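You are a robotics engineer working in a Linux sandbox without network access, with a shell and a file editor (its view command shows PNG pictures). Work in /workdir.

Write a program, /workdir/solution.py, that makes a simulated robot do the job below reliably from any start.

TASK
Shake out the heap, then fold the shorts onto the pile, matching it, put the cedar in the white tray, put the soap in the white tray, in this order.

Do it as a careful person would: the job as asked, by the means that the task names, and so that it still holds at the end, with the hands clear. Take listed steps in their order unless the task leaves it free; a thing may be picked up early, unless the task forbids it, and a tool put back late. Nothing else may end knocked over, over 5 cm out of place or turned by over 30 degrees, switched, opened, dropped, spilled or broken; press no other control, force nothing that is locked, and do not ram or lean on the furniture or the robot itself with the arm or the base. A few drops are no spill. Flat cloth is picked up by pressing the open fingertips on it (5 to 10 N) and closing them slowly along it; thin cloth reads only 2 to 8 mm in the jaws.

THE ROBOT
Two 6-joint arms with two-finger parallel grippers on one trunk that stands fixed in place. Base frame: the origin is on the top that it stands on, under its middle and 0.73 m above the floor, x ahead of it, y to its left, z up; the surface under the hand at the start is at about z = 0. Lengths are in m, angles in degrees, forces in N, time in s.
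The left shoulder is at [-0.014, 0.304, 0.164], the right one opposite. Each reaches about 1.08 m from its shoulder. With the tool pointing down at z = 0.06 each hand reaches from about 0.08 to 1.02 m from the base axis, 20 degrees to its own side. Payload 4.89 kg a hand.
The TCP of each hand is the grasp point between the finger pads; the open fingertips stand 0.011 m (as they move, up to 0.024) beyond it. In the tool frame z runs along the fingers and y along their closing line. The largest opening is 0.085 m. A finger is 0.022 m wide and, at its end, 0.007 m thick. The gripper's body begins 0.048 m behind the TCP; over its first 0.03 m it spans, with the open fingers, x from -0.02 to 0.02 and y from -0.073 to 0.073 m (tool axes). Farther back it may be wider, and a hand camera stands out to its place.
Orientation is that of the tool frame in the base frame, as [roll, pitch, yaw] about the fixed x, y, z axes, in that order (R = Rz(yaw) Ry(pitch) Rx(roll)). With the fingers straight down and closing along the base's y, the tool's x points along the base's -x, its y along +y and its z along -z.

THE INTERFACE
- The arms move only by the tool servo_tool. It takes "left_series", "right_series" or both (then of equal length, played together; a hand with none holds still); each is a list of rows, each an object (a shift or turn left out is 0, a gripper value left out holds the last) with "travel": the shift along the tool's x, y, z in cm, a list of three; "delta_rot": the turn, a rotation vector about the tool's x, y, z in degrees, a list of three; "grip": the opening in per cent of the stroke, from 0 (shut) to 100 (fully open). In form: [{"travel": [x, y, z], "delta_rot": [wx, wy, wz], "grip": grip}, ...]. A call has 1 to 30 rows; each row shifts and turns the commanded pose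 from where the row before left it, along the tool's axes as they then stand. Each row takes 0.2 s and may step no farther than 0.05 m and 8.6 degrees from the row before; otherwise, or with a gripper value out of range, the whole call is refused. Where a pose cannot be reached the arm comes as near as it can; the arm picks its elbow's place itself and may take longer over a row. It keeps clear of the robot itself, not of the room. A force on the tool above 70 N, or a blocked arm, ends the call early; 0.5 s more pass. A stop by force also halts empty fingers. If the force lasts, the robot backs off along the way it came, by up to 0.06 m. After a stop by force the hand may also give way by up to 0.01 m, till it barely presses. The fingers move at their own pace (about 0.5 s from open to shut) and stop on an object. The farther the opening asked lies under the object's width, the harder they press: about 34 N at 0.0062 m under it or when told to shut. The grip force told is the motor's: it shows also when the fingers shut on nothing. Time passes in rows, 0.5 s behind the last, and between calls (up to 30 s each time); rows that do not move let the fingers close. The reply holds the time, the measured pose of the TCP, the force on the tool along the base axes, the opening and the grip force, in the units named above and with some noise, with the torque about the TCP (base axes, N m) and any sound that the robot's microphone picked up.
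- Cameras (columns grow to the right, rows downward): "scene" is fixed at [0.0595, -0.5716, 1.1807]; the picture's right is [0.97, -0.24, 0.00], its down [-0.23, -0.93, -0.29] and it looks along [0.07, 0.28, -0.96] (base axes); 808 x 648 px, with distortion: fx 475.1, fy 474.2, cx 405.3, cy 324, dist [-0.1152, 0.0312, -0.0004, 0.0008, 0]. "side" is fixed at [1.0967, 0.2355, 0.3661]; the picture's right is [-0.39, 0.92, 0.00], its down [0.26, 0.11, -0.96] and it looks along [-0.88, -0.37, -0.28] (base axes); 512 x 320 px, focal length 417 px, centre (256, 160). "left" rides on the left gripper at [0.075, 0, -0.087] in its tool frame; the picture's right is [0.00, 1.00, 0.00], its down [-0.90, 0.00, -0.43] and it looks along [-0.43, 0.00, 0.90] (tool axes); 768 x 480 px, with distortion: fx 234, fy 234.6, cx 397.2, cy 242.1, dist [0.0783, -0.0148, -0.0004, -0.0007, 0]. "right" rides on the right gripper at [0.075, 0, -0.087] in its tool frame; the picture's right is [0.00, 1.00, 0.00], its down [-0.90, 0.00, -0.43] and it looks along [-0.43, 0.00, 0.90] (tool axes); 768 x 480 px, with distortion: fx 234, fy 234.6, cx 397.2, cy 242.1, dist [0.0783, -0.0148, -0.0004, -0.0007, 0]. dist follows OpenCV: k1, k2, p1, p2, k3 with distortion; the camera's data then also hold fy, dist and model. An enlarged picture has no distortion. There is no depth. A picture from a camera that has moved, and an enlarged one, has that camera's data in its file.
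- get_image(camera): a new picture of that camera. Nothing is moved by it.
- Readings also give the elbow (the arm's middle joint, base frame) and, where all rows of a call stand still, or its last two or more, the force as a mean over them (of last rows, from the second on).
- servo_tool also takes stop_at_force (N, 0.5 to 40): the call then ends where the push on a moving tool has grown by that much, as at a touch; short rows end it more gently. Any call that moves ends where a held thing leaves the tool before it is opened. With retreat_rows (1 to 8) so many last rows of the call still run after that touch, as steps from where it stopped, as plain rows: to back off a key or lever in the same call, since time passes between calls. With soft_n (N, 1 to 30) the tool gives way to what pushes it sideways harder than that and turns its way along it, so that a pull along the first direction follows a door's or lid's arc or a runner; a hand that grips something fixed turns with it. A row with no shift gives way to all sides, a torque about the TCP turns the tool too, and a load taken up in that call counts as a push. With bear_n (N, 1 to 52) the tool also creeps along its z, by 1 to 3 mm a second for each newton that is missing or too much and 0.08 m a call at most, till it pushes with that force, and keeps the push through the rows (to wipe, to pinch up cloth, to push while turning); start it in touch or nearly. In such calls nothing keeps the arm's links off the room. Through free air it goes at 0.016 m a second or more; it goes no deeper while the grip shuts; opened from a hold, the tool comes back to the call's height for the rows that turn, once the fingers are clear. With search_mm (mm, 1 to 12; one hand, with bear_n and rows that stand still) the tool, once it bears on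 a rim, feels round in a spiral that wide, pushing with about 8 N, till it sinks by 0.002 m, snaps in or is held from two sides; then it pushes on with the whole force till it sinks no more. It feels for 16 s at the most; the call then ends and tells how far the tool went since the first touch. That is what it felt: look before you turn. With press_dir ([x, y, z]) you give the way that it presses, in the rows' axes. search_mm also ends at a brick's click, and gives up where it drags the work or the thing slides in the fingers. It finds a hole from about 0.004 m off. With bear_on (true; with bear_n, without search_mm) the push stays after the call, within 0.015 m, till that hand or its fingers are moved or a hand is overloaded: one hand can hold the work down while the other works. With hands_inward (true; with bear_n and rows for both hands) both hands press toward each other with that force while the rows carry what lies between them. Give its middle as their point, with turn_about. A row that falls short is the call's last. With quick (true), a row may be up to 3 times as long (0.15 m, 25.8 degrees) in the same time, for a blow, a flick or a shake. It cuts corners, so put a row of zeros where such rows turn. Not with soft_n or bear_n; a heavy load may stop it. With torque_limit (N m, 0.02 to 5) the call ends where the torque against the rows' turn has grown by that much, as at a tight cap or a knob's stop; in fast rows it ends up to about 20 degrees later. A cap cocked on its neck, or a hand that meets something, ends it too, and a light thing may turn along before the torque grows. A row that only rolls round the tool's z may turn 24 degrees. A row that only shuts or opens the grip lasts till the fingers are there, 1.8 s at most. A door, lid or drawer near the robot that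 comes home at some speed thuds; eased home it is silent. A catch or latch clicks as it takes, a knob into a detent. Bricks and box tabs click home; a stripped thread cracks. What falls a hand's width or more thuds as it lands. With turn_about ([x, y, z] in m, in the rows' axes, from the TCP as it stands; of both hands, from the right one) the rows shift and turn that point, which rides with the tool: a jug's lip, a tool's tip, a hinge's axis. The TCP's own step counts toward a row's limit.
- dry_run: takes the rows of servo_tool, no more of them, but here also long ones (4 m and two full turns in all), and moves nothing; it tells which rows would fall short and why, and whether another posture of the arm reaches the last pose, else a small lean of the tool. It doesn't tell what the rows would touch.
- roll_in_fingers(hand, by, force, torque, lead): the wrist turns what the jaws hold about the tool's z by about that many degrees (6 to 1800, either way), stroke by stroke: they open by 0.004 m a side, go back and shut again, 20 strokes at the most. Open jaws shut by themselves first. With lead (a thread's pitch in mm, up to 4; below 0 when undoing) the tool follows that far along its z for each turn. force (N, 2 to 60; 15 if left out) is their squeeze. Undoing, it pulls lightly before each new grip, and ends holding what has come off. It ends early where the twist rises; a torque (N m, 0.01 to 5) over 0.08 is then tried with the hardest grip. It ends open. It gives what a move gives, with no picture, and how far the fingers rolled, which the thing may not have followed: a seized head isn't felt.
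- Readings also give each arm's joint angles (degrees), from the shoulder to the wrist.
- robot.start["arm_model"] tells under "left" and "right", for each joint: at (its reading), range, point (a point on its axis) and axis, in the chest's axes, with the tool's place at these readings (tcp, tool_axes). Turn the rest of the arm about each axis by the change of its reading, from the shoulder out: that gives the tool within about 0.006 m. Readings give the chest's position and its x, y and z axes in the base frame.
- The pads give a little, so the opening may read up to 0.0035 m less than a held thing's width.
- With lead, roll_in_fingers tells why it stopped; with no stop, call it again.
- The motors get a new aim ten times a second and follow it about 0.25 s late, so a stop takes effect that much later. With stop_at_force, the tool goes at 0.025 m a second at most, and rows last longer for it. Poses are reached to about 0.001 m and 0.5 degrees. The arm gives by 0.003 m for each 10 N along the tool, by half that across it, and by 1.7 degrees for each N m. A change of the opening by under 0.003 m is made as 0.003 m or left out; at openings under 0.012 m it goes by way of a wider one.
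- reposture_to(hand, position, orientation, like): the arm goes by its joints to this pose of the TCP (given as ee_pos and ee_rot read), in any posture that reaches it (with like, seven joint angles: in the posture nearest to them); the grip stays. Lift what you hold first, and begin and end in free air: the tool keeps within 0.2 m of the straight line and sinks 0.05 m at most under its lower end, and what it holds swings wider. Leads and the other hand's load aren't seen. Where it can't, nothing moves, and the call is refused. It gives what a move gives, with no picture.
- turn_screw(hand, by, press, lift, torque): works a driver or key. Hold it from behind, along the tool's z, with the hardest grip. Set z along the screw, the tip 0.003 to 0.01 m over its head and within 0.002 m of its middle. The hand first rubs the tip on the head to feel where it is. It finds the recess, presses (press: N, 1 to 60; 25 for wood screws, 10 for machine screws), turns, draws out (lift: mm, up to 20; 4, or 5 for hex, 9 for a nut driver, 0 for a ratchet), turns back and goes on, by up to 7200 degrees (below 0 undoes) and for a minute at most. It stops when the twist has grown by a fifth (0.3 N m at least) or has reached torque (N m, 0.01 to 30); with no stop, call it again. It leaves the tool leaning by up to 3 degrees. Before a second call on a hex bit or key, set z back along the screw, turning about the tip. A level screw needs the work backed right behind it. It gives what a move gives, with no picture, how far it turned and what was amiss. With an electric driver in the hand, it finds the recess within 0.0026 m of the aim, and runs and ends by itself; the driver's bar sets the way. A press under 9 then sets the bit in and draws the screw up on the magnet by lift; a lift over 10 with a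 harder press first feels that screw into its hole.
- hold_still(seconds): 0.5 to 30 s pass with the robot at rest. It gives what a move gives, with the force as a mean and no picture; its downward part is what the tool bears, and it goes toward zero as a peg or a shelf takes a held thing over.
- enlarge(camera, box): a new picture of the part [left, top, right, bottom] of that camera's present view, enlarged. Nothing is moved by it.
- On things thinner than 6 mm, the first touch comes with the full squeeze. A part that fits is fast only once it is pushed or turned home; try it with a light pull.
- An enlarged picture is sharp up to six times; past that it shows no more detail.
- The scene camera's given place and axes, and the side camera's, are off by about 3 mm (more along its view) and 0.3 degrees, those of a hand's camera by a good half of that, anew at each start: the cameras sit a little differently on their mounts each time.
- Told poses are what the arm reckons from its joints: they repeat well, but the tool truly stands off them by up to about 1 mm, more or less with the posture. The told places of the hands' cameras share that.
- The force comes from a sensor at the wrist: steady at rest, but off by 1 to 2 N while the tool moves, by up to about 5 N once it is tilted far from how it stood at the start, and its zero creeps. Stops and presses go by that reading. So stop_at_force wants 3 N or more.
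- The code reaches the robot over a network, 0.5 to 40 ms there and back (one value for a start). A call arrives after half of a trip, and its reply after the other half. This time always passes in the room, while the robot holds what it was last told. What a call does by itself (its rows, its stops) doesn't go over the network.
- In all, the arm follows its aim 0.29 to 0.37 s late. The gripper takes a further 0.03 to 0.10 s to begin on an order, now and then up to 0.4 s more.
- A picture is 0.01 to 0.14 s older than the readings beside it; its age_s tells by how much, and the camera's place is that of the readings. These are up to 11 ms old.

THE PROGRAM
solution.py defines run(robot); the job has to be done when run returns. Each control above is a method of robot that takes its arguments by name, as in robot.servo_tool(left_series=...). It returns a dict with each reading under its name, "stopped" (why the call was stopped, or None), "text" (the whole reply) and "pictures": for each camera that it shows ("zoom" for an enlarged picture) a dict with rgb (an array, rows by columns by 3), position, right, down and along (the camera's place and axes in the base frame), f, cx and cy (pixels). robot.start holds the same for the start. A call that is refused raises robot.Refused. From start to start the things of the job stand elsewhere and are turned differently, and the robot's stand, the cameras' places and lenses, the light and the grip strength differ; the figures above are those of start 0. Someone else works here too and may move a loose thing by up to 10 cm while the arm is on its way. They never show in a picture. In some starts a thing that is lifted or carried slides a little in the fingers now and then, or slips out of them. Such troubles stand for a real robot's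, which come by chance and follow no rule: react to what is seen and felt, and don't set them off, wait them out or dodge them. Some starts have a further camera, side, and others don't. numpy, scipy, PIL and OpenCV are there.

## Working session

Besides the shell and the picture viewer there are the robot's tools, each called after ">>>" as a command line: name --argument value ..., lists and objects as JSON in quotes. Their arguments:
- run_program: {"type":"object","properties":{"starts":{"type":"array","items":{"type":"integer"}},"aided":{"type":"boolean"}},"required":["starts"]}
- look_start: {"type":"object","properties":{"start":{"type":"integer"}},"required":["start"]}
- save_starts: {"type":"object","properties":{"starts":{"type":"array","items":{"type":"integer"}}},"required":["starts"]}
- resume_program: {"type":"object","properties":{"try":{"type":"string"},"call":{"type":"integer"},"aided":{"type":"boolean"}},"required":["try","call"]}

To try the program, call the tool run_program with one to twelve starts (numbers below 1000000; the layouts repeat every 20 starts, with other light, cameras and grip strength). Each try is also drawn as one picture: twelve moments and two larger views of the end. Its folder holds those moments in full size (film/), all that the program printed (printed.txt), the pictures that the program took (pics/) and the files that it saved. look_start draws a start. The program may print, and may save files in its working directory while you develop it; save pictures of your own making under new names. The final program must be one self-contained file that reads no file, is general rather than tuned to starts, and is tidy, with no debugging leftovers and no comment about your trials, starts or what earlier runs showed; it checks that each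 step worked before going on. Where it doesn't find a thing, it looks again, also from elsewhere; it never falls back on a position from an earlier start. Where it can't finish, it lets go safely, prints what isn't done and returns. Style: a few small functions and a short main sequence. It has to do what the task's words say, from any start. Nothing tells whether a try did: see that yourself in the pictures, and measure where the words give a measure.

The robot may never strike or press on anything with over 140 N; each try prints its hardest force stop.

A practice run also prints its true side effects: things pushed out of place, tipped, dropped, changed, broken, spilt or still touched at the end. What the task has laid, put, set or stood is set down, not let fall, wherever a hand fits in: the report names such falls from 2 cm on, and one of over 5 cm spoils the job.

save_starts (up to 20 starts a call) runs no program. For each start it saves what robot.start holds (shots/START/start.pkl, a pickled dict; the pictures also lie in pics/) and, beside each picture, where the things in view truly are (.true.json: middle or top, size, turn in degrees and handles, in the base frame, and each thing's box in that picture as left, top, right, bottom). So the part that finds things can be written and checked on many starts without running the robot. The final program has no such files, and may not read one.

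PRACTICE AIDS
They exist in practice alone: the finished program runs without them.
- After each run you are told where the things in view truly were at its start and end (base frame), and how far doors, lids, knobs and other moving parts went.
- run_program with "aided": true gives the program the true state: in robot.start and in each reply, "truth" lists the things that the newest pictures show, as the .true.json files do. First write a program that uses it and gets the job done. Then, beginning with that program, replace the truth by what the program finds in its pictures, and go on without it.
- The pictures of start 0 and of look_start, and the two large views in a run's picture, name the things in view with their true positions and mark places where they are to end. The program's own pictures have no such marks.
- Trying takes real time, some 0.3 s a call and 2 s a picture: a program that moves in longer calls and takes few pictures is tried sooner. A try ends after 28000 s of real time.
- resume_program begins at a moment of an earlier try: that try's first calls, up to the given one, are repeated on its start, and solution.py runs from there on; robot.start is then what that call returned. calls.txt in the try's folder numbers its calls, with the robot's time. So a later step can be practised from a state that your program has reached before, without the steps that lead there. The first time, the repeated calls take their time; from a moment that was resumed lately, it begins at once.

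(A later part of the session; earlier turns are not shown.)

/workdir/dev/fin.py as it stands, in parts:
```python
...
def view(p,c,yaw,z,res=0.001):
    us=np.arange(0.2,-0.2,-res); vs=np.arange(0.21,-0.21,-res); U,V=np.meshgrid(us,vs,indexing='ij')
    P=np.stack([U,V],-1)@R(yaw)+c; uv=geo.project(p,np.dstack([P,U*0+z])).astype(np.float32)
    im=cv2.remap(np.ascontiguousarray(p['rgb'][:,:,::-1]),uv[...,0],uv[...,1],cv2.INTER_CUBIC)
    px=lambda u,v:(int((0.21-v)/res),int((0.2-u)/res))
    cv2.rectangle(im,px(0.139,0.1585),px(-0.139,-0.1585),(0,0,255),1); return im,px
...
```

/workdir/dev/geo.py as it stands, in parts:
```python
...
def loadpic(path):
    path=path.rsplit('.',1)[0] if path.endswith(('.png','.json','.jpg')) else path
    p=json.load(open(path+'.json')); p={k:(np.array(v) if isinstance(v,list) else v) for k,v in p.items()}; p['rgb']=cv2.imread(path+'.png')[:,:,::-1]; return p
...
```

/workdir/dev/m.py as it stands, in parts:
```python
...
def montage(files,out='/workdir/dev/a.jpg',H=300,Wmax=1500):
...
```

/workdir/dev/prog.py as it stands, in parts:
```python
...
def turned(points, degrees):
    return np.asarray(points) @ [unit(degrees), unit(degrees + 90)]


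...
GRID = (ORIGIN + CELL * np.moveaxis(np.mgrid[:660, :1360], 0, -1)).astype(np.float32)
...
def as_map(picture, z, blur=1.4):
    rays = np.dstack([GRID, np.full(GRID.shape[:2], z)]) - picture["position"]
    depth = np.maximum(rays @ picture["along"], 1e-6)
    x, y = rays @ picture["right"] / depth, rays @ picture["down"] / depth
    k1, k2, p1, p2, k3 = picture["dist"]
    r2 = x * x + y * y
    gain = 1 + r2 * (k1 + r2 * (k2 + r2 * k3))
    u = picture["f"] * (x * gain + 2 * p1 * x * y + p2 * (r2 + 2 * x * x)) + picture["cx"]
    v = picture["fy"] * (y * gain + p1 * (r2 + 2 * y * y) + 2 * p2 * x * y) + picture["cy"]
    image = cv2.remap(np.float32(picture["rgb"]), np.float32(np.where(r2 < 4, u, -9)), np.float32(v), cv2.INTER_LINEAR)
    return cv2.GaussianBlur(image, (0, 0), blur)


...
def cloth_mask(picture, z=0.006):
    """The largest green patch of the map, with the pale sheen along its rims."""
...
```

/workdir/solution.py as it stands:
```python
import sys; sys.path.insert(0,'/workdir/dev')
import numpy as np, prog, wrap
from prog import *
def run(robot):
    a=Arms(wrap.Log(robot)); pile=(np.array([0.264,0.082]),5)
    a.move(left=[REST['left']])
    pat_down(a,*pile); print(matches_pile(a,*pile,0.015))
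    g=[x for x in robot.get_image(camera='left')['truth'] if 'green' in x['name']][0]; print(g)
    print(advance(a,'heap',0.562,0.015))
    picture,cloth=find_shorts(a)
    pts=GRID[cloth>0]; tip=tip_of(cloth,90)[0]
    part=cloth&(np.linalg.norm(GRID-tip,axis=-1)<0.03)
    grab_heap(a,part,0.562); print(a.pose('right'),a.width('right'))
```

>>> resume_program --try "027_start200" --call 66 --aided true

```text
start 200: the program ran to its end; ended at 261 s after 39 calls; force stops 0; side effects: shorts is still touched; picture: runs/030_start200/film.png
truly, at the start (base frame, m): green shorts middle [0.299, -0.319, 0.033], its own corners (two of the hem, then the upper outer ends) [[0.253, -0.309, 0.001], [0.262, -0.438, 0.001], [0.367, -0.437, 0.006], [0.392, -0.289, 0.002]], the middle of its top edge [0.319, -0.395, 0.001], 18% lying open; cedar middle [0.481, -0.028, 0.02], turned 100.0 degrees; cedar dish top [0.467, 0.186, 0.012], turned 94.0 degrees; soap middle [0.476, 0.052, 0.018], turned 85.0 degrees; folded orange shorts middle [0.264, 0.082, 0.032], turned 95.0 degrees; folded orange shorts middle [0.283, 0.082, 0.016], turned 92.0 degrees; linen board middle [0.317, 0.082, 0.004], turned 94.0 degrees; white tray middle [0.467, 0.186, 0.017], turned 94.0 degrees
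truly, at the end (base frame, m): green shorts middle [0.408, -0.529, 0.026], its own corners (two of the hem, then the upper outer ends) [[0.404, -0.397, 0.001], [0.376, -0.431, 0.001], [0.505, -0.59, 0.026], [0.476, -0.562, 0.005]], the middle of its top edge [0.379, -0.459, 0.038], 18% lying open; cedar middle [0.481, -0.028, 0.02], turned 100.0 degrees; cedar dish top [0.467, 0.186, 0.012], turned 94.0 degrees; soap middle [0.476, 0.052, 0.018], turned 85.0 degrees; white tray middle [0.467, 0.186, 0.017], turned 94.0 degrees; linen board middle [0.317, 0.082, 0.004], turned 94.0 degrees; folded orange shorts middle [0.264, 0.082, 0.032], turned 95.0 degrees; folded orange shorts middle [0.283, 0.082, 0.016], turned 92.0 degrees
On the pile: edges off by 0.9 cm, size by 1.1 cm, outline by 3.6 cm.
True
{'name': 'green shorts', 'centre': [0.283, 0.073, 0.049], 'corners': [[0.401, 0.214, 0.057], [0.189, 0.236, 0.061], [0.142, -0.066, 0.054], [0.395, -0.061, 0.057]], 'top_z': 0.073, 'own_corners': [[0.19, 0.238, 0.048], [0.219, 0.231, 0.041], [0.146, 0.108, 0.07], [0.171, 0.103, 0.047]], 'lies_open': 0.31, 'neck': [0.142, -0.066, 0.054]}
trail
[  0.4159  -0.3878   0.0353   5.     -13.2     -0.2   ] 0.0045
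```

```bash
cd /workdir && cp dev/prog.py solution.py && cp dev/prog.py dev/prog_031.py && python3 -c "import ast;ast.parse(open('solution.py').read())" && python3 -m pyflakes solution.py 2>&1 | head
```

```text
python3.13: No module named pyflakes
```

>>> run_program --starts '[301,302,303,304,306,307,308,309,311,312,313,314]'

```text
start 301: the program ran to its end; ended at 450 s after 186 calls; force stops 0; side effects: none; picture: runs/031_start301/film.png
truly, at the start (base frame, m): green shorts middle [0.299, -0.319, 0.033], its own corners (two of the hem, then the upper outer ends) [[0.253, -0.309, 0.001], [0.262, -0.438, 0.001], [0.367, -0.437, 0.006], [0.392, -0.289, 0.002]], the middle of its top edge [0.319, -0.395, 0.001], 18% lying open; cedar middle [0.458, -0.009, 0.02], turned 89.0 degrees; cedar dish top [0.486, 0.204, 0.012], turned 83.0 degrees; soap middle [0.469, 0.07, 0.018], turned 74.0 degrees; white tray middle [0.486, 0.204, 0.017], turned 83.0 degrees; linen board middle [0.318, 0.13, 0.004], turned 83.0 degrees; folded orange shorts middle [0.267, 0.141, 0.032], turned 84.0 degrees; folded orange shorts middle [0.286, 0.133, 0.016], turned 81.0 degrees
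truly, at the end (base frame, m): green shorts middle [0.277, 0.119, 0.05], its own corners (two of the hem, then the upper outer ends) [[0.24, 0.301, 0.041], [0.204, 0.277, 0.048], [0.142, 0.189, 0.045], [0.151, 0.17, 0.059]], the middle of its top edge [0.117, 0.007, 0.058], 31% lying open; cedar middle [0.492, 0.228, 0.024], turned 83.0 degrees; cedar dish top [0.487, 0.202, 0.012], turned 82.0 degrees; soap middle [0.483, 0.178, 0.022], turned 82.0 degrees; white tray middle [0.487, 0.202, 0.017], turned 82.0 degrees; linen board middle [0.318, 0.13, 0.004], turned 83.0 degrees; folded orange shorts middle [0.267, 0.141, 0.032], turned 84.0 degrees; folded orange shorts middle [0.286, 0.133, 0.016], turned 81.0 degrees
On the pile: edges off by 0.6 cm, size by 0.1 cm, outline by 2.6 cm.

start 302: the program ran to its end; ended at 952 s after 371 calls; force stops 0; side effects: none; picture: runs/031_start302/film.png
truly, at the start (base frame, m): green shorts middle [0.311, -0.361, 0.033], its own corners (two of the hem, then the upper outer ends) [[0.357, -0.371, 0.001], [0.348, -0.242, 0.001], [0.243, -0.243, 0.006], [0.218, -0.391, 0.002]], the middle of its top edge [0.291, -0.285, 0.001], 18% lying open; cedar middle [0.488, 0.013, 0.02], turned 101.0 degrees; cedar dish top [0.468, 0.227, 0.012], turned 95.0 degrees; soap middle [0.48, 0.093, 0.018], turned 86.0 degrees; linen board middle [0.32, 0.118, 0.004], turned 95.0 degrees; folded orange shorts middle [0.268, 0.117, 0.032], turned 97.0 degrees; white tray middle [0.468, 0.227, 0.017], turned 95.0 degrees; folded orange shorts middle [0.286, 0.117, 0.016], turned 94.0 degrees
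truly, at the end (base frame, m): green shorts middle [0.289, 0.101, 0.051], its own corners (two of the hem, then the upper outer ends) [[0.178, 0.254, 0.046], [0.229, 0.271, 0.042], [0.155, 0.115, 0.061], [0.172, 0.13, 0.049]], the middle of its top edge [0.158, -0.038, 0.042], 31% lying open; cedar middle [0.467, 0.253, 0.024], turned 95.0 degrees; cedar dish top [0.468, 0.227, 0.012], turned 95.0 degrees; soap middle [0.467, 0.202, 0.022], turned 95.0 degrees; white tray middle [0.468, 0.227, 0.017], turned 95.0 degrees; linen board middle [0.32, 0.118, 0.004], turned 95.0 degrees; folded orange shorts middle [0.268, 0.117, 0.032], turned 97.0 degrees; folded orange shorts middle [0.286, 0.117, 0.016], turned 94.0 degrees
On the pile: edges off by 1.4 cm, size by 0.7 cm, outline by 4.0 cm.
On the pile: edges off by 1.1 cm, size by 1.0 cm, outline by 4.6 cm.
On the pile: edges off by 1.0 cm, size by 1.1 cm, outline by 3.1 cm.

start 303: the program ran to its end; ended at 724 s after 290 calls; force stops 0; side effects: none; picture: runs/031_start303/film.png
truly, at the start (base frame, m): green shorts middle [0.311, -0.311, 0.033], its own corners (two of the hem, then the upper outer ends) [[0.357, -0.321, 0.001], [0.348, -0.192, 0.001], [0.243, -0.193, 0.006], [0.218, -0.341, 0.002]], the middle of its top edge [0.291, -0.235, 0.001], 18% lying open; cedar middle [0.466, -0.027, 0.02], turned 91.0 degrees; cedar dish top [0.483, 0.188, 0.012], turned 85.0 degrees; soap middle [0.472, 0.053, 0.018], turned 76.0 degrees; folded orange shorts middle [0.267, 0.113, 0.032], turned 87.0 degrees; folded orange shorts middle [0.288, 0.11, 0.016], turned 84.0 degrees; linen board middle [0.319, 0.106, 0.004], turned 85.0 degrees; white tray middle [0.483, 0.188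, 0.017], turned 85.0 degrees
truly, at the end (base frame, m): green shorts middle [0.277, 0.097, 0.05], its own corners (two of the hem, then the upper outer ends) [[0.175, 0.236, 0.046], [0.245, 0.279, 0.048], [0.134, 0.172, 0.053], [0.161, 0.145, 0.044]], the middle of its top edge [0.112, -0.008, 0.057], 32% lying open; cedar middle [0.489, 0.213, 0.024], turned 86.0 degrees; cedar dish top [0.483, 0.186, 0.012], turned 85.0 degrees; soap middle [0.48, 0.161, 0.022], turned 85.0 degrees; white tray middle [0.483, 0.186, 0.017], turned 85.0 degrees; linen board middle [0.319, 0.106, 0.004], turned 85.0 degrees; folded orange shorts middle [0.267, 0.113, 0.032], turned 87.0 degrees; folded orange shorts middle [0.288, 0.11, 0.016], turned 84.0 degrees
On the pile: edges off by 1.7 cm, size by 1.9 cm, outline by 3.1 cm.
On the pile: edges off by 1.0 cm, size by 1.1 cm, outline by 3.5 cm.

start 304: the program ran to its end; ended at 592 s after 244 calls; force stops 0; side effects: none; picture: runs/031_start304/film.png
truly, at the start (base frame, m): green shorts middle [0.311, -0.361, 0.033], its own corners (two of the hem, then the upper outer ends) [[0.357, -0.371, 0.001], [0.348, -0.242, 0.001], [0.243, -0.243, 0.006], [0.218, -0.391, 0.002]], the middle of its top edge [0.291, -0.285, 0.001], 18% lying open; cedar middle [0.488, -0.019, 0.02], turned 101.0 degrees; cedar dish top [0.468, 0.195, 0.012], turned 95.0 degrees; soap middle [0.481, 0.061, 0.018], turned 86.0 degrees; white tray middle [0.468, 0.195, 0.017], turned 95.0 degrees; linen board middle [0.321, 0.086, 0.004], turned 95.0 degrees; folded orange shorts middle [0.268, 0.085, 0.032], turned 97.0 degrees; folded orange shorts middle [0.287, 0.085, 0.016], turned 94.0 degrees
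truly, at the end (base frame, m): green shorts middle [0.29, 0.06, 0.05], its own corners (two of the hem, then the upper outer ends) [[0.216, 0.239, 0.051], [0.18, 0.192, 0.044], [0.184, 0.1, 0.044], [0.144, 0.078, 0.05]], the middle of its top edge [0.16, -0.086, 0.048], 31% lying open; cedar middle [0.468, 0.221, 0.024], turned 96.0 degrees; cedar dish top [0.468, 0.195, 0.012], turned 95.0 degrees; soap middle [0.468, 0.17, 0.022], turned 96.0 degrees; white tray middle [0.468, 0.195, 0.017], turned 95.0 degrees; linen board middle [0.321, 0.086, 0.004], turned 95.0 degrees; folded orange shorts middle [0.268, 0.085, 0.032], turned 97.0 degrees; folded orange shorts middle [0.287, 0.085, 0.016], turned 94.0 degrees
On the pile: edges off by 2.8 cm, size by 1.4 cm, outline by 1.7 cm.
On the pile: edges off by 0.9 cm, size by 1.3 cm, outline by 2.9 cm.
Trying again (the fingers did not get round the soap).

start 306: the program ran to its end; ended at 266 s after 120 calls; force stops 0; side effects: none; picture: runs/031_start306/film.png
truly, at the start (base frame, m): green shorts middle [0.299, -0.269, 0.033], its own corners (two of the hem, then the upper outer ends) [[0.253, -0.259, 0.001], [0.262, -0.388, 0.001], [0.367, -0.387, 0.006], [0.392, -0.239, 0.002]], the middle of its top edge [0.319, -0.345, 0.001], 18% lying open; cedar middle [0.486, 0.066, 0.02], turned 101.0 degrees; cedar dish top [0.467, 0.281, 0.012], turned 95.0 degrees; soap middle [0.479, 0.146, 0.018], turned 86.0 degrees; folded orange shorts middle [0.267, 0.171, 0.032], turned 96.0 degrees; linen board middle [0.319, 0.172, 0.004], turned 95.0 degrees; folded orange shorts middle [0.285, 0.171, 0.016], turned 94.0 degrees; white tray middle [0.467, 0.281, 0.017], turned 95.0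 degrees
truly, at the end (base frame, m): green shorts middle [0.281, 0.152, 0.049], its own corners (two of the hem, then the upper outer ends) [[0.178, 0.312, 0.053], [0.208, 0.302, 0.043], [0.157, 0.18, 0.073], [0.128, 0.179, 0.048]], the middle of its top edge [0.141, 0.021, 0.069], 31% lying open; cedar middle [0.466, 0.304, 0.024], turned 96.0 degrees; cedar dish top [0.467, 0.278, 0.012], turned 95.0 degrees; soap middle [0.467, 0.252, 0.022], turned 95.0 degrees; white tray middle [0.467, 0.278, 0.017], turned 95.0 degrees; linen board middle [0.319, 0.172, 0.004], turned 95.0 degrees; folded orange shorts middle [0.267, 0.171, 0.032], turned 96.0 degrees; folded orange shorts middle [0.285, 0.171, 0.016], turned 94.0 degrees
On the pile: edges off by 0.7 cm, size by 0.5 cm, outline by 2.1 cm.

start 307: the program ran to its end; ended at 762 s after 304 calls; force stops 0; side effects: none; picture: runs/031_start307/film.png
truly, at the start (base frame, m): green shorts middle [0.299, -0.269, 0.033], its own corners (two of the hem, then the upper outer ends) [[0.253, -0.259, 0.001], [0.262, -0.388, 0.001], [0.367, -0.387, 0.006], [0.392, -0.239, 0.002]], the middle of its top edge [0.319, -0.345, 0.001], 18% lying open; cedar middle [0.495, 0.019, 0.02], turned 104.0 degrees; cedar dish top [0.466, 0.232, 0.012], turned 98.0 degrees; soap middle [0.484, 0.098, 0.018], turned 89.0 degrees; folded orange shorts middle [0.271, 0.113, 0.032], turned 99.0 degrees; folded orange shorts middle [0.289, 0.112, 0.016], turned 96.0 degrees; linen board middle [0.323, 0.116, 0.004], turned 98.0 degrees
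truly, at the end (base frame, m): green shorts middle [0.29, 0.094, 0.049], its own corners (two of the hem, then the upper outer ends) [[0.199, 0.252, 0.045], [0.19, 0.229, 0.063], [0.132, 0.106, 0.046], [0.158, 0.137, 0.056]], the middle of its top edge [0.158, -0.033, 0.059], 31% lying open; cedar middle [0.463, 0.255, 0.024], turned 99.0 degrees; cedar dish top [0.466, 0.23, 0.012], turned 98.0 degrees; soap middle [0.471, 0.204, 0.022], turned 98.0 degrees; white tray middle [0.466, 0.23, 0.017], turned 98.0 degrees; linen board middle [0.323, 0.116, 0.004], turned 98.0 degrees; folded orange shorts middle [0.271, 0.113, 0.032], turned 99.0 degrees; folded orange shorts middle [0.289, 0.112, 0.016], turned 96.0 degrees
On the pile: edges off by 1.8 cm, size by 1.8 cm, outline by 4.4 cm.
On the pile: edges off by 0.8 cm, size by 1.1 cm, outline by 1.9 cm.

start 308: the program ran to its end; ended at 1312 s after 509 calls; force stops 0; side effects: none; picture: runs/031_start308/film.png
truly, at the start (base frame, m): green shorts middle [0.299, -0.319, 0.033], its own corners (two of the hem, then the upper outer ends) [[0.253, -0.309, 0.001], [0.262, -0.438, 0.001], [0.367, -0.437, 0.006], [0.392, -0.289, 0.002]], the middle of its top edge [0.319, -0.395, 0.001], 18% lying open; cedar middle [0.467, -0.05, 0.02], turned 93.0 degrees; cedar dish top [0.479, 0.164, 0.012], turned 87.0 degrees; soap middle [0.471, 0.03, 0.018], turned 78.0 degrees; white tray middle [0.479, 0.164, 0.017], turned 87.0 degrees; linen board middle [0.317, 0.078, 0.004], turned 87.0 degrees; folded orange shorts middle [0.265, 0.085, 0.032], turned 88.0 degrees; folded orange shorts middle [0.285, 0.084, 0.016], turned 85.0 degrees
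truly, at the end (base frame, m): green shorts middle [0.275, 0.054, 0.051], its own corners (two of the hem, then the upper outer ends) [[0.188, 0.197, 0.043], [0.254, 0.223, 0.051], [0.125, 0.118, 0.065], [0.162, 0.099, 0.044]], the middle of its top edge [0.153, -0.046, 0.041], 31% lying open; cedar middle [0.482, 0.191, 0.024], turned 87.0 degrees; cedar dish top [0.479, 0.164, 0.012], turned 87.0 degrees; soap middle [0.475, 0.14, 0.022], turned 87.0 degrees; white tray middle [0.479, 0.164, 0.017], turned 87.0 degrees; linen board middle [0.317, 0.078, 0.004], turned 87.0 degrees; folded orange shorts middle [0.265, 0.085, 0.032], turned 88.0 degrees; folded orange shorts middle [0.286, 0.084, 0.016], turned 85.0 degrees
On the pile: edges off by 2.6 cm, size by 1.4 cm, outline by 2.0 cm.
On the pile: edges off by 3.5 cm, size by 2.4 cm, outline by 2.8 cm.
On the pile: edges off by 1.4 cm, size by 1.8 cm, outline by 2.1 cm.
On the pile: edges off by 1.4 cm, size by 1.7 cm, outline by 2.5 cm.

start 309: the program ran to its end; ended at 805 s after 316 calls; force stops 0; side effects: none; picture: runs/031_start309/film.png
truly, at the start (base frame, m): green shorts middle [0.299, -0.269, 0.033], its own corners (two of the hem, then the upper outer ends) [[0.253, -0.259, 0.001], [0.262, -0.388, 0.001], [0.367, -0.387, 0.006], [0.392, -0.239, 0.002]], the middle of its top edge [0.319, -0.345, 0.001], 18% lying open; cedar middle [0.464, 0.042, 0.02], turned 90.0 degrees; cedar dish top [0.487, 0.256, 0.012], turned 84.0 degrees; soap middle [0.472, 0.121, 0.018], turned 75.0 degrees; white tray middle [0.487, 0.256, 0.017], turned 84.0 degrees; linen board middle [0.32, 0.178, 0.004], turned 84.0 degrees; folded orange shorts middle [0.269, 0.187,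 0.032], turned 85.0 degrees
truly, at the end (base frame, m): green shorts middle [0.28, 0.168, 0.051], its own corners (two of the hem, then the upper outer ends) [[0.213, 0.356, 0.038], [0.253, 0.34, 0.044], [0.17, 0.212, 0.084], [0.172, 0.214, 0.045]], the middle of its top edge [0.125, 0.044, 0.05], 31% lying open; cedar middle [0.491, 0.281, 0.024], turned 84.0 degrees; cedar dish top [0.487, 0.255, 0.012], turned 84.0 degrees; soap middle [0.481, 0.231, 0.022], turned 84.0 degrees; white tray middle [0.487, 0.255, 0.017], turned 84.0 degrees; linen board middle [0.32, 0.178, 0.004], turned 84.0 degrees; folded orange shorts middle [0.269, 0.187, 0.032], turned 85.0 degrees; folded orange shorts middle [0.288, 0.181, 0.016], turned 83.0 degrees
On the pile: edges off by 1.7 cm, size by 0.9 cm, outline by 2.5 cm.
On the pile: edges off by 0.9 cm, size by 1.3 cm, outline by 3.5 cm.

start 311: the program ran to its end; ended at 273 s after 120 calls; force stops 0; side effects: none; picture: runs/031_start311/film.png
truly, at the start (base frame, m): green shorts middle [0.299, -0.319, 0.033], its own corners (two of the hem, then the upper outer ends) [[0.253, -0.309, 0.001], [0.262, -0.438, 0.001], [0.367, -0.437, 0.006], [0.392, -0.289, 0.002]], the middle of its top edge [0.319, -0.395, 0.001], 18% lying open; cedar middle [0.466, 0.012, 0.02], turned 92.0 degrees; cedar dish top [0.483, 0.226, 0.012], turned 86.0 degrees; soap middle [0.472, 0.091, 0.018], turned 77.0 degrees; linen board middle [0.319, 0.143, 0.004], turned 86.0 degrees; folded orange shorts middle [0.267, 0.151, 0.032], turned 87.0 degrees; folded orange shorts middle [0.287, 0.148, 0.016], turned 84.0 degrees; white tray middle [0.483, 0.226, 0.017], turned 86.0 degrees
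truly, at the end (base frame, m): green shorts middle [0.281, 0.129, 0.051], its own corners (two of the hem, then the upper outer ends) [[0.208, 0.273, 0.051], [0.248, 0.313, 0.053], [0.148, 0.183, 0.065], [0.153, 0.194, 0.048]], the middle of its top edge [0.113, 0.018, 0.042], 31% lying open; cedar middle [0.485, 0.249, 0.024], turned 87.0 degrees; cedar dish top [0.483, 0.223, 0.012], turned 85.0 degrees; soap middle [0.479, 0.196, 0.022], turned 85.0 degrees; white tray middle [0.483, 0.223, 0.017], turned 85.0 degrees; linen board middle [0.319, 0.143, 0.004], turned 86.0 degrees; folded orange shorts middle [0.267, 0.151, 0.032], turned 87.0 degrees; folded orange shorts middle [0.287, 0.148, 0.016], turned 84.0 degrees
On the pile: edges off by 0.8 cm, size by 1.0 cm, outline by 2.7 cm.

start 312: the program ran to its end; ended at 272 s after 120 calls; force stops 0; side effects: none; picture: runs/031_start312/film.png
truly, at the start (base frame, m): green shorts middle [0.299, -0.269, 0.033], its own corners (two of the hem, then the upper outer ends) [[0.253, -0.259, 0.001], [0.262, -0.388, 0.001], [0.367, -0.387, 0.006], [0.392, -0.239, 0.002]], the middle of its top edge [0.319, -0.345, 0.001], 18% lying open; cedar middle [0.498, 0.062, 0.02], turned 103.0 degrees; cedar dish top [0.471, 0.276, 0.012], turned 97.0 degrees; soap middle [0.488, 0.142, 0.018], turned 88.0 degrees; linen board middle [0.327, 0.162, 0.004], turned 97.0 degrees; folded orange shorts middle [0.275, 0.159, 0.032], turned 98.0 degrees; folded orange shorts middle [0.293, 0.159, 0.016], turned 96.0 degrees; white tray middle [0.471, 0.276, 0.017], turned 97.0 degrees
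truly, at the end (base frame, m): green shorts middle [0.292, 0.147, 0.051], its own corners (two of the hem, then the upper outer ends) [[0.176, 0.256, 0.057], [0.213, 0.307, 0.051], [0.146, 0.182, 0.058], [0.183, 0.179, 0.043]], the middle of its top edge [0.153, 0.041, 0.048], 31% lying open; cedar middle [0.47, 0.301, 0.024], turned 96.0 degrees; cedar dish top [0.472, 0.275, 0.012], turned 97.0 degrees; soap middle [0.471, 0.249, 0.022], turned 97.0 degrees; white tray middle [0.472, 0.275, 0.017], turned 97.0 degrees; linen board middle [0.327, 0.162, 0.004], turned 97.0 degrees; folded orange shorts middle [0.275, 0.159, 0.032], turned 98.0 degrees; folded orange shorts middle [0.293, 0.159, 0.016], turned 96.0 degrees
On the pile: edges off by 0.5 cm, size by 0.8 cm, outline by 3.2 cm.

start 313: the program ran to its end; ended at 678 s after 260 calls; force stops 0; side effects: none; picture: runs/031_start313/film.png
truly, at the start (base frame, m): green shorts middle [0.299, -0.269, 0.033], its own corners (two of the hem, then the upper outer ends) [[0.253, -0.259, 0.001], [0.262, -0.388, 0.001], [0.367, -0.387, 0.006], [0.392, -0.239, 0.002]], the middle of its top edge [0.319, -0.345, 0.001], 18% lying open; cedar middle [0.466, 0.002, 0.02], turned 93.0 degrees; cedar dish top [0.477, 0.217, 0.012], turned 87.0 degrees; soap middle [0.47, 0.082, 0.018], turned 78.0 degrees; folded orange shorts middle [0.264, 0.137, 0.032], turned 88.0 degrees; folded orange shorts middle [0.284, 0.136, 0.016], turned 86.0 degrees; linen board middle [0.316, 0.13, 0.004], turned 87.0 degrees; white tray middle [0.477, 0.217, 0.017], turned 87.0 degrees
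truly, at the end (base frame, m): green shorts middle [0.27, 0.114, 0.053], its own corners (two of the hem, then the upper outer ends) [[0.236, 0.274, 0.042], [0.187, 0.258, 0.051], [0.157, 0.176, 0.048], [0.12, 0.176, 0.05]], the middle of its top edge [0.168, 0.01, 0.041], 29% lying open; cedar middle [0.482, 0.245, 0.024], turned 87.0 degrees; cedar dish top [0.477, 0.217, 0.012], turned 87.0 degrees; soap middle [0.479, 0.194, 0.022], turned 88.0 degrees; white tray middle [0.477, 0.217, 0.017], turned 87.0 degrees; linen board middle [0.316, 0.13, 0.004], turned 87.0 degrees; folded orange shorts middle [0.264, 0.137, 0.032], turned 88.0 degrees; folded orange shorts middle [0.284, 0.136, 0.016], turned 86.0 degrees
On the pile: edges off by 1.3 cm, size by 1.1 cm, outline by 2.1 cm.

start 314: the program ran to its end; ended at 230 s after 109 calls; force stops 0; side effects: none; picture: runs/031_start314/film.png
truly, at the start (base frame, m): green shorts middle [0.299, -0.269, 0.033], its own corners (two of the hem, then the upper outer ends) [[0.253, -0.259, 0.001], [0.262, -0.388, 0.001], [0.367, -0.387, 0.006], [0.392, -0.239, 0.002]], the middle of its top edge [0.319, -0.345, 0.001], 18% lying open; cedar middle [0.464, -0.006, 0.02], turned 90.0 degrees; cedar dish top [0.486, 0.208, 0.012], turned 84.0 degrees; soap middle [0.472, 0.074, 0.018], turned 75.0 degrees; folded orange shorts middle [0.269, 0.138, 0.032], turned 86.0 degrees; linen board middle [0.32, 0.129, 0.004], turned 84.0 degrees; folded orange shorts middle [0.288, 0.133, 0.016], turned 83.0 degrees; white tray middle [0.486, 0.208, 0.017], turned 84.0 degrees
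truly, at the end (base frame, m): green shorts middle [0.281, 0.119, 0.05], its own corners (two of the hem, then the upper outer ends) [[0.228, 0.291, 0.055], [0.239, 0.303, 0.044], [0.151, 0.18, 0.067], [0.163, 0.169, 0.044]], the middle of its top edge [0.117, 0.006, 0.055], 30% lying open; cedar middle [0.491, 0.231, 0.024], turned 85.0 degrees; cedar dish top [0.486, 0.205, 0.012], turned 84.0 degrees; soap middle [0.482, 0.179, 0.022], turned 85.0 degrees; white tray middle [0.486, 0.205, 0.017], turned 84.0 degrees; linen board middle [0.32, 0.129, 0.004], turned 84.0 degrees; folded orange shorts middle [0.269, 0.138, 0.032], turned 86.0 degrees; folded orange shorts middle [0.288, 0.133, 0.016], turned 83.0 degrees
On the pile: edges off by 0.4 cm, size by 0.7 cm, outline by 2.7 cm.
```

```bash
cd /workdir/dev && cat > fin4.py <<'E'
"""final fold of each run against the pile's true pose"""
import sys,glob,os,numpy as np,cv2,geo,m,prog,fin
from prog import *
T={301:(.267,.141,84,[[0.24,0.301],[0.204,0.277],[0.142,0.189],[0.151,0.17],[0.117,0.007]]),
302:(.268,.117,97,[[0.178,0.254],[0.229,0.271],[0.155,0.115],[0.172,0.13],[0.158,-0.038]]),
303:(.267,.113,87,[[0.175,0.236],[0.245,0.279],[0.134,0.172],[0.161,0.145],[0.112,-0.008]]),
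304:(.268,.085,97,[[0.216,0.239],[0.18,0.192],[0.184,0.1],[0.144,0.078],[0.16,-0.086]]),
306:(.267,.171,96,[[0.178,0.312],[0.208,0.302],[0.157,0.18],[0.128,0.179],[0.141,0.021]]),
307:(.271,.113,99,[[0.199,0.252],[0.19,0.229],[0.132,0.106],[0.158,0.137],[0.158,-0.033]]),
308:(.265,.085,88,[[0.188,0.197],[0.254,0.223],[0.125,0.118],[0.162,0.099],[0.153,-0.046]]),
309:(.269,.187,85,[[0.213,0.356],[0.253,0.34],[0.17,0.212],[0.172,0.214],[0.125,0.044]]),
311:(.267,.151,87,[[0.208,0.273],[0.248,0.313],[0.148,0.183],[0.153,0.194],[0.113,0.018]]),
312:(.275,.159,98,[[0.176,0.256],[0.213,0.307],[0.146,0.182],[0.183,0.179],[0.153,0.041]]),
313:(.264,.137,88,[[0.236,0.274],[0.187,0.258],[0.157,0.176],[0.12,0.176],[0.168,0.01]]),
314:(.269,.138,86,[[0.228,0.291],[0.239,0.303],[0.151,0.18],[0.163,0.169],[0.117,0.006]])}
ims=[]
for s,(x,y,a,pts) in T.items():
    c0=np.array([x,y]); yaw=a-90
    for f in sorted(glob.glob(f'/workdir/runs/031_start{s}/pics/*_left.png'))[::-1]:
        p=geo.loadpic(f)
        if p['position'][2]>0.38 and p['position'][1]>0 and p['position'][0]<0.36: break
    c=cloth_mask(p,0.055); e=np.percentile(turned(GRID[c>0]-c0,-yaw),[0.05,99.95],axis=0)
    L=turned(np.array(pts)-c0,-yaw)
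    print(s,'u',e[:,0].round(3),'v',e[:,1].round(3),'size err',(e[1]-e[0]-[.278,.317]).round(3),'edge err',abs(e-[[-.139,-.1585],[.139,.1585]]).max().round(3),'out',(abs(e)-[.139,.1585]).max().round(3),'true pts out',(abs(L)-[.139,.1585]).max().round(3),'neck',L[4].round(3))
    im,px=fin.view(p,c0,yaw,0.055); cv2.putText(im,str(s),(4,18),0,0.7,(0,255,255),2)
    for q in L[:4]: cv2.circle(im,px(*q),3,(255,0,0),-1)
    cv2.circle(im,px(*L[4]),3,(255,0,255),-1); ims.append(im)
m.montage(ims,H=360,Wmax=1550)
E
python3 fin4.py
```

```text
301 u [-0.131  0.145] v [-0.161  0.152] size err [-0.002 -0.004] edge err 0.008 out 0.006 true pts out -0.002 neck [-0.135 -0.149]
302 u [-0.129  0.139] v [-0.165  0.155] size err [-0.01   0.004] edge err 0.01 out 0.007 true pts out -0.001 neck [-0.128 -0.14 ]
303 u [-0.144  0.135] v [-0.156  0.165] size err [0.002 0.005] edge err 0.007 out 0.007 true pts out 0.009 neck [-0.148 -0.129]
304 u [-0.127  0.146] v [-0.166  0.158] size err [-0.005  0.007] edge err 0.012 out 0.008 true pts out 0.001 neck [-0.128 -0.157]
306 u [-0.139  0.136] v [-0.158  0.148] size err [-0.003 -0.011] edge err 0.01 out -0.0 true pts out 0.002 neck [-0.141 -0.136]
307 u [-0.137  0.147] v [-0.16   0.145] size err [ 0.006 -0.012] edge err 0.013 out 0.008 true pts out -0.001 neck [-0.134 -0.127]
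308 u [-0.146  0.144] v [-0.17   0.139] size err [ 0.012 -0.008] edge err 0.02 out 0.011 true pts out 0.002 neck [-0.107 -0.135]
309 u [-0.128  0.14 ] v [-0.164  0.16 ] size err [-0.01   0.007] edge err 0.011 out 0.005 true pts out 0.005 neck [-0.131 -0.155]
311 u [-0.138  0.145] v [-0.165  0.153] size err [0.005 0.   ] edge err 0.006 out 0.006 true pts out 0.008 neck [-0.147 -0.141]
312 u [-0.144  0.136] v [-0.157  0.157] size err [ 0.003 -0.003] edge err 0.005 out 0.005 true pts out -0.002 neck [-0.137 -0.1  ]
313 u [-0.141  0.139] v [-0.156  0.144] size err [ 0.002 -0.017] edge err 0.014 out 0.002 true pts out 0.006 neck [-0.092 -0.13 ]
314 u [-0.141  0.139] v [-0.16   0.154] size err [ 0.002 -0.003] edge err 0.004 out 0.002 true pts out 0.004 neck [-0.142 -0.142]
```

View /workdir/dev/a.jpg

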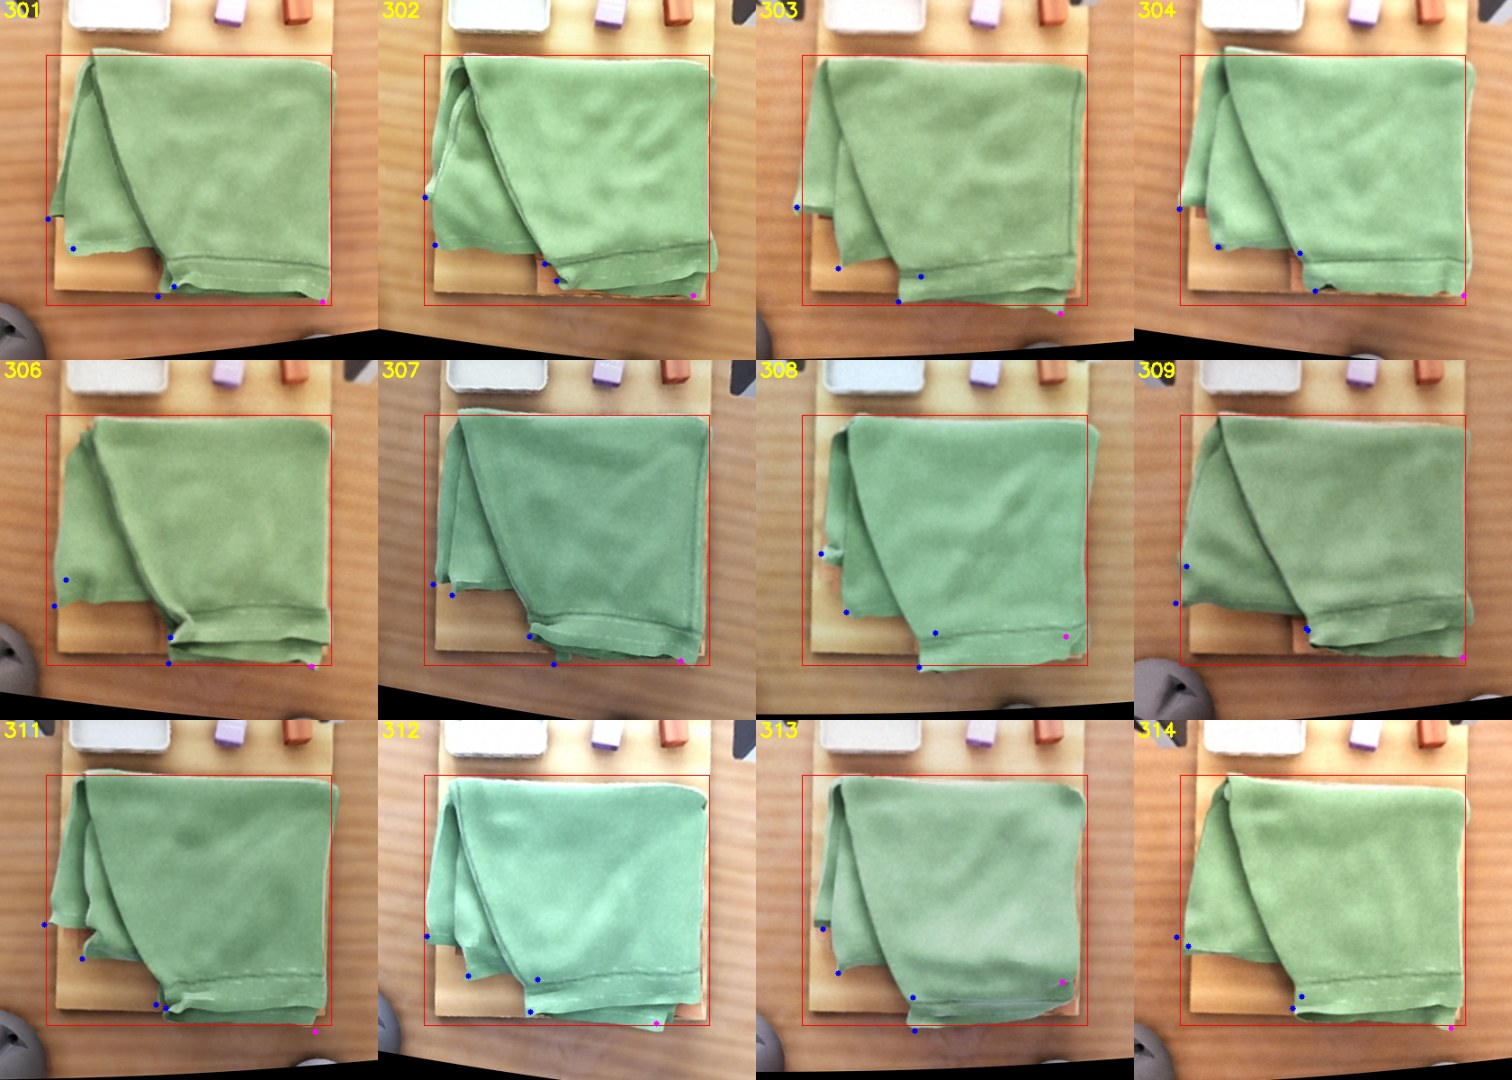

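```bash
cd /workdir/dev && python3 - <<'E'
import glob,numpy as np,cv2,geo,m,prog
ims=[]
for s in (313,309,308):
    fs=[f for f in sorted(glob.glob(f'/workdir/runs/031_start{s}/pics/*_left.png')) if (lambda p:p['position'][2]>0.38 and p['position'][1]>0 and p['position'][0]<0.36)(geo.loadpic(f))]
    x=cv2.imread(fs[-1]); ims.append(cv2.resize(x[20:270,260:540],None,fx=2,fy=2,interpolation=cv2.INTER_CUBIC))
    x=cv2.imread(fs[-2]); ims.append(cv2.resize(x[80:330,10:290],None,fx=2,fy=2,interpolation=cv2.INTER_CUBIC))
m.montage(ims[0::2]+ims[1::2],H=450,Wmax=1550)
E
cp a.jpg b.jpg; python3 hv2.py 031_start301 031_start302 031_start303 031_start304 031_start306 031_start307 031_start308 031_start309 031_start311 031_start312 031_start313 031_start314 | sed 's/np.float[0-9]*//g; s/array//g'
```

```text
031_start301 093_right.png flat [ 0.146 -0.39 ] -1.6 0.011 half None
031_start301 152_right.png flat [ 0.149 -0.393] -0.6 0.019 half (([ 0.19 , -0.205]), (-60.4), (0.04))
031_start302 087_right.png flat [ 0.157 -0.385] 0.6 0.02 half None
031_start302 147_right.png flat [ 0.141 -0.402] 1.2 0.013 half (([ 0.19 , -0.184]), (-62.4), (0.027))
031_start302 265_right.png flat [ 0.137 -0.389] 0.6 0.019 half (([ 0.188, -0.184]), (-63.0), (0.022))
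031_start302 354_right.png flat [ 0.141 -0.392] 0.9 0.014 half (([ 0.186, -0.194]), (-61.8), (0.027))
031_start303 071_right.png flat [ 0.146 -0.4  ] 1.7 0.01 half (([ 0.181, -0.207]), (-56.4), (0.033))
031_start303 210_right.png flat [ 0.142 -0.392] -1.3 0.016 half None
031_start303 264_right.png flat [ 0.163 -0.396] 1.8 0.013 half (([ 0.181, -0.213]), (-58.4), (0.027))
031_start304 072_right.png flat [ 0.165 -0.396] -2.2 0.015 half (([ 0.204, -0.201]), (-60.2), (0.043))
031_start304 201_right.png flat [ 0.146 -0.376] -1.8 0.023 half (([ 0.195, -0.19 ]), (-62.2), (0.024))
031_start306 071_right.png flat [ 0.145 -0.396] 1.9 0.016 half (([ 0.195, -0.194]), (-59.9), (0.028))
031_start307 071_right.png flat [ 0.142 -0.401] 0.3 0.013 half (([ 0.186, -0.187]), (-63.2), (0.028))
031_start307 200_right.png flat [ 0.146 -0.393] -2.8 0.011 half None
031_start307 281_right.png flat [ 0.157 -0.406] 0.7 0.017 half (([ 0.189, -0.214]), (-59.5), (0.04))
031_start308 056_right.png flat [ 0.155 -0.397] 1.2 0.011 half None
031_start308 118_right.png flat [ 0.168 -0.4  ] -1.9 0.023 half None
031_start308 206_right.png flat [ 0.152 -0.404] 1.2 0.026 half (([ 0.202, -0.207]), (-60.9), (0.045))
031_start308 326_right.png flat [ 0.154 -0.399] -0.2 0.017 half (([ 0.189, -0.235]), (-53.6), (0.036))
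031_start308 410_right.png flat [ 0.155 -0.391] -1.4 0.021 half (([ 0.191, -0.212]), (-58.7), (0.032))
031_start308 497_right.png flat [ 0.148 -0.393] -0.1 0.017 half (([ 0.195, -0.204]), (-61.1), (0.031))
031_start309 094_right.png flat [ 0.147 -0.397] -0.9 0.011 half (([ 0.197, -0.2  ]), (-60.9), (0.043))
031_start309 214_right.png flat [ 0.145 -0.401] -0.8 0.013 half None
031_start309 294_right.png flat [ 0.138 -0.393] -1.9 0.013 half (([ 0.198, -0.172]), (-65.8), (0.024))
031_start311 072_right.png flat [ 0.163 -0.393] 1.2 0.01 half (([ 0.196, -0.195]), (-62.6), (0.03))
031_start312 071_right.png flat [ 0.152 -0.394] 1.6 0.015 half (([ 0.182, -0.204]), (-60.0), (0.023))
031_start313 108_right.png flat [ 0.151 -0.392] -0.7 0.013 half None
031_start313 180_right.png flat [ 0.152 -0.394] 0.5 0.013 half None
031_start313 235_right.png flat [ 0.149 -0.396] -0.4 0.013 half (([ 0.189, -0.218]), (-56.3), (0.042))
031_start314 056_right.png flat [ 0.155 -0.398] 0.9 0.011 half (([ 0.189, -0.194]), (-61.3), (0.03))
```

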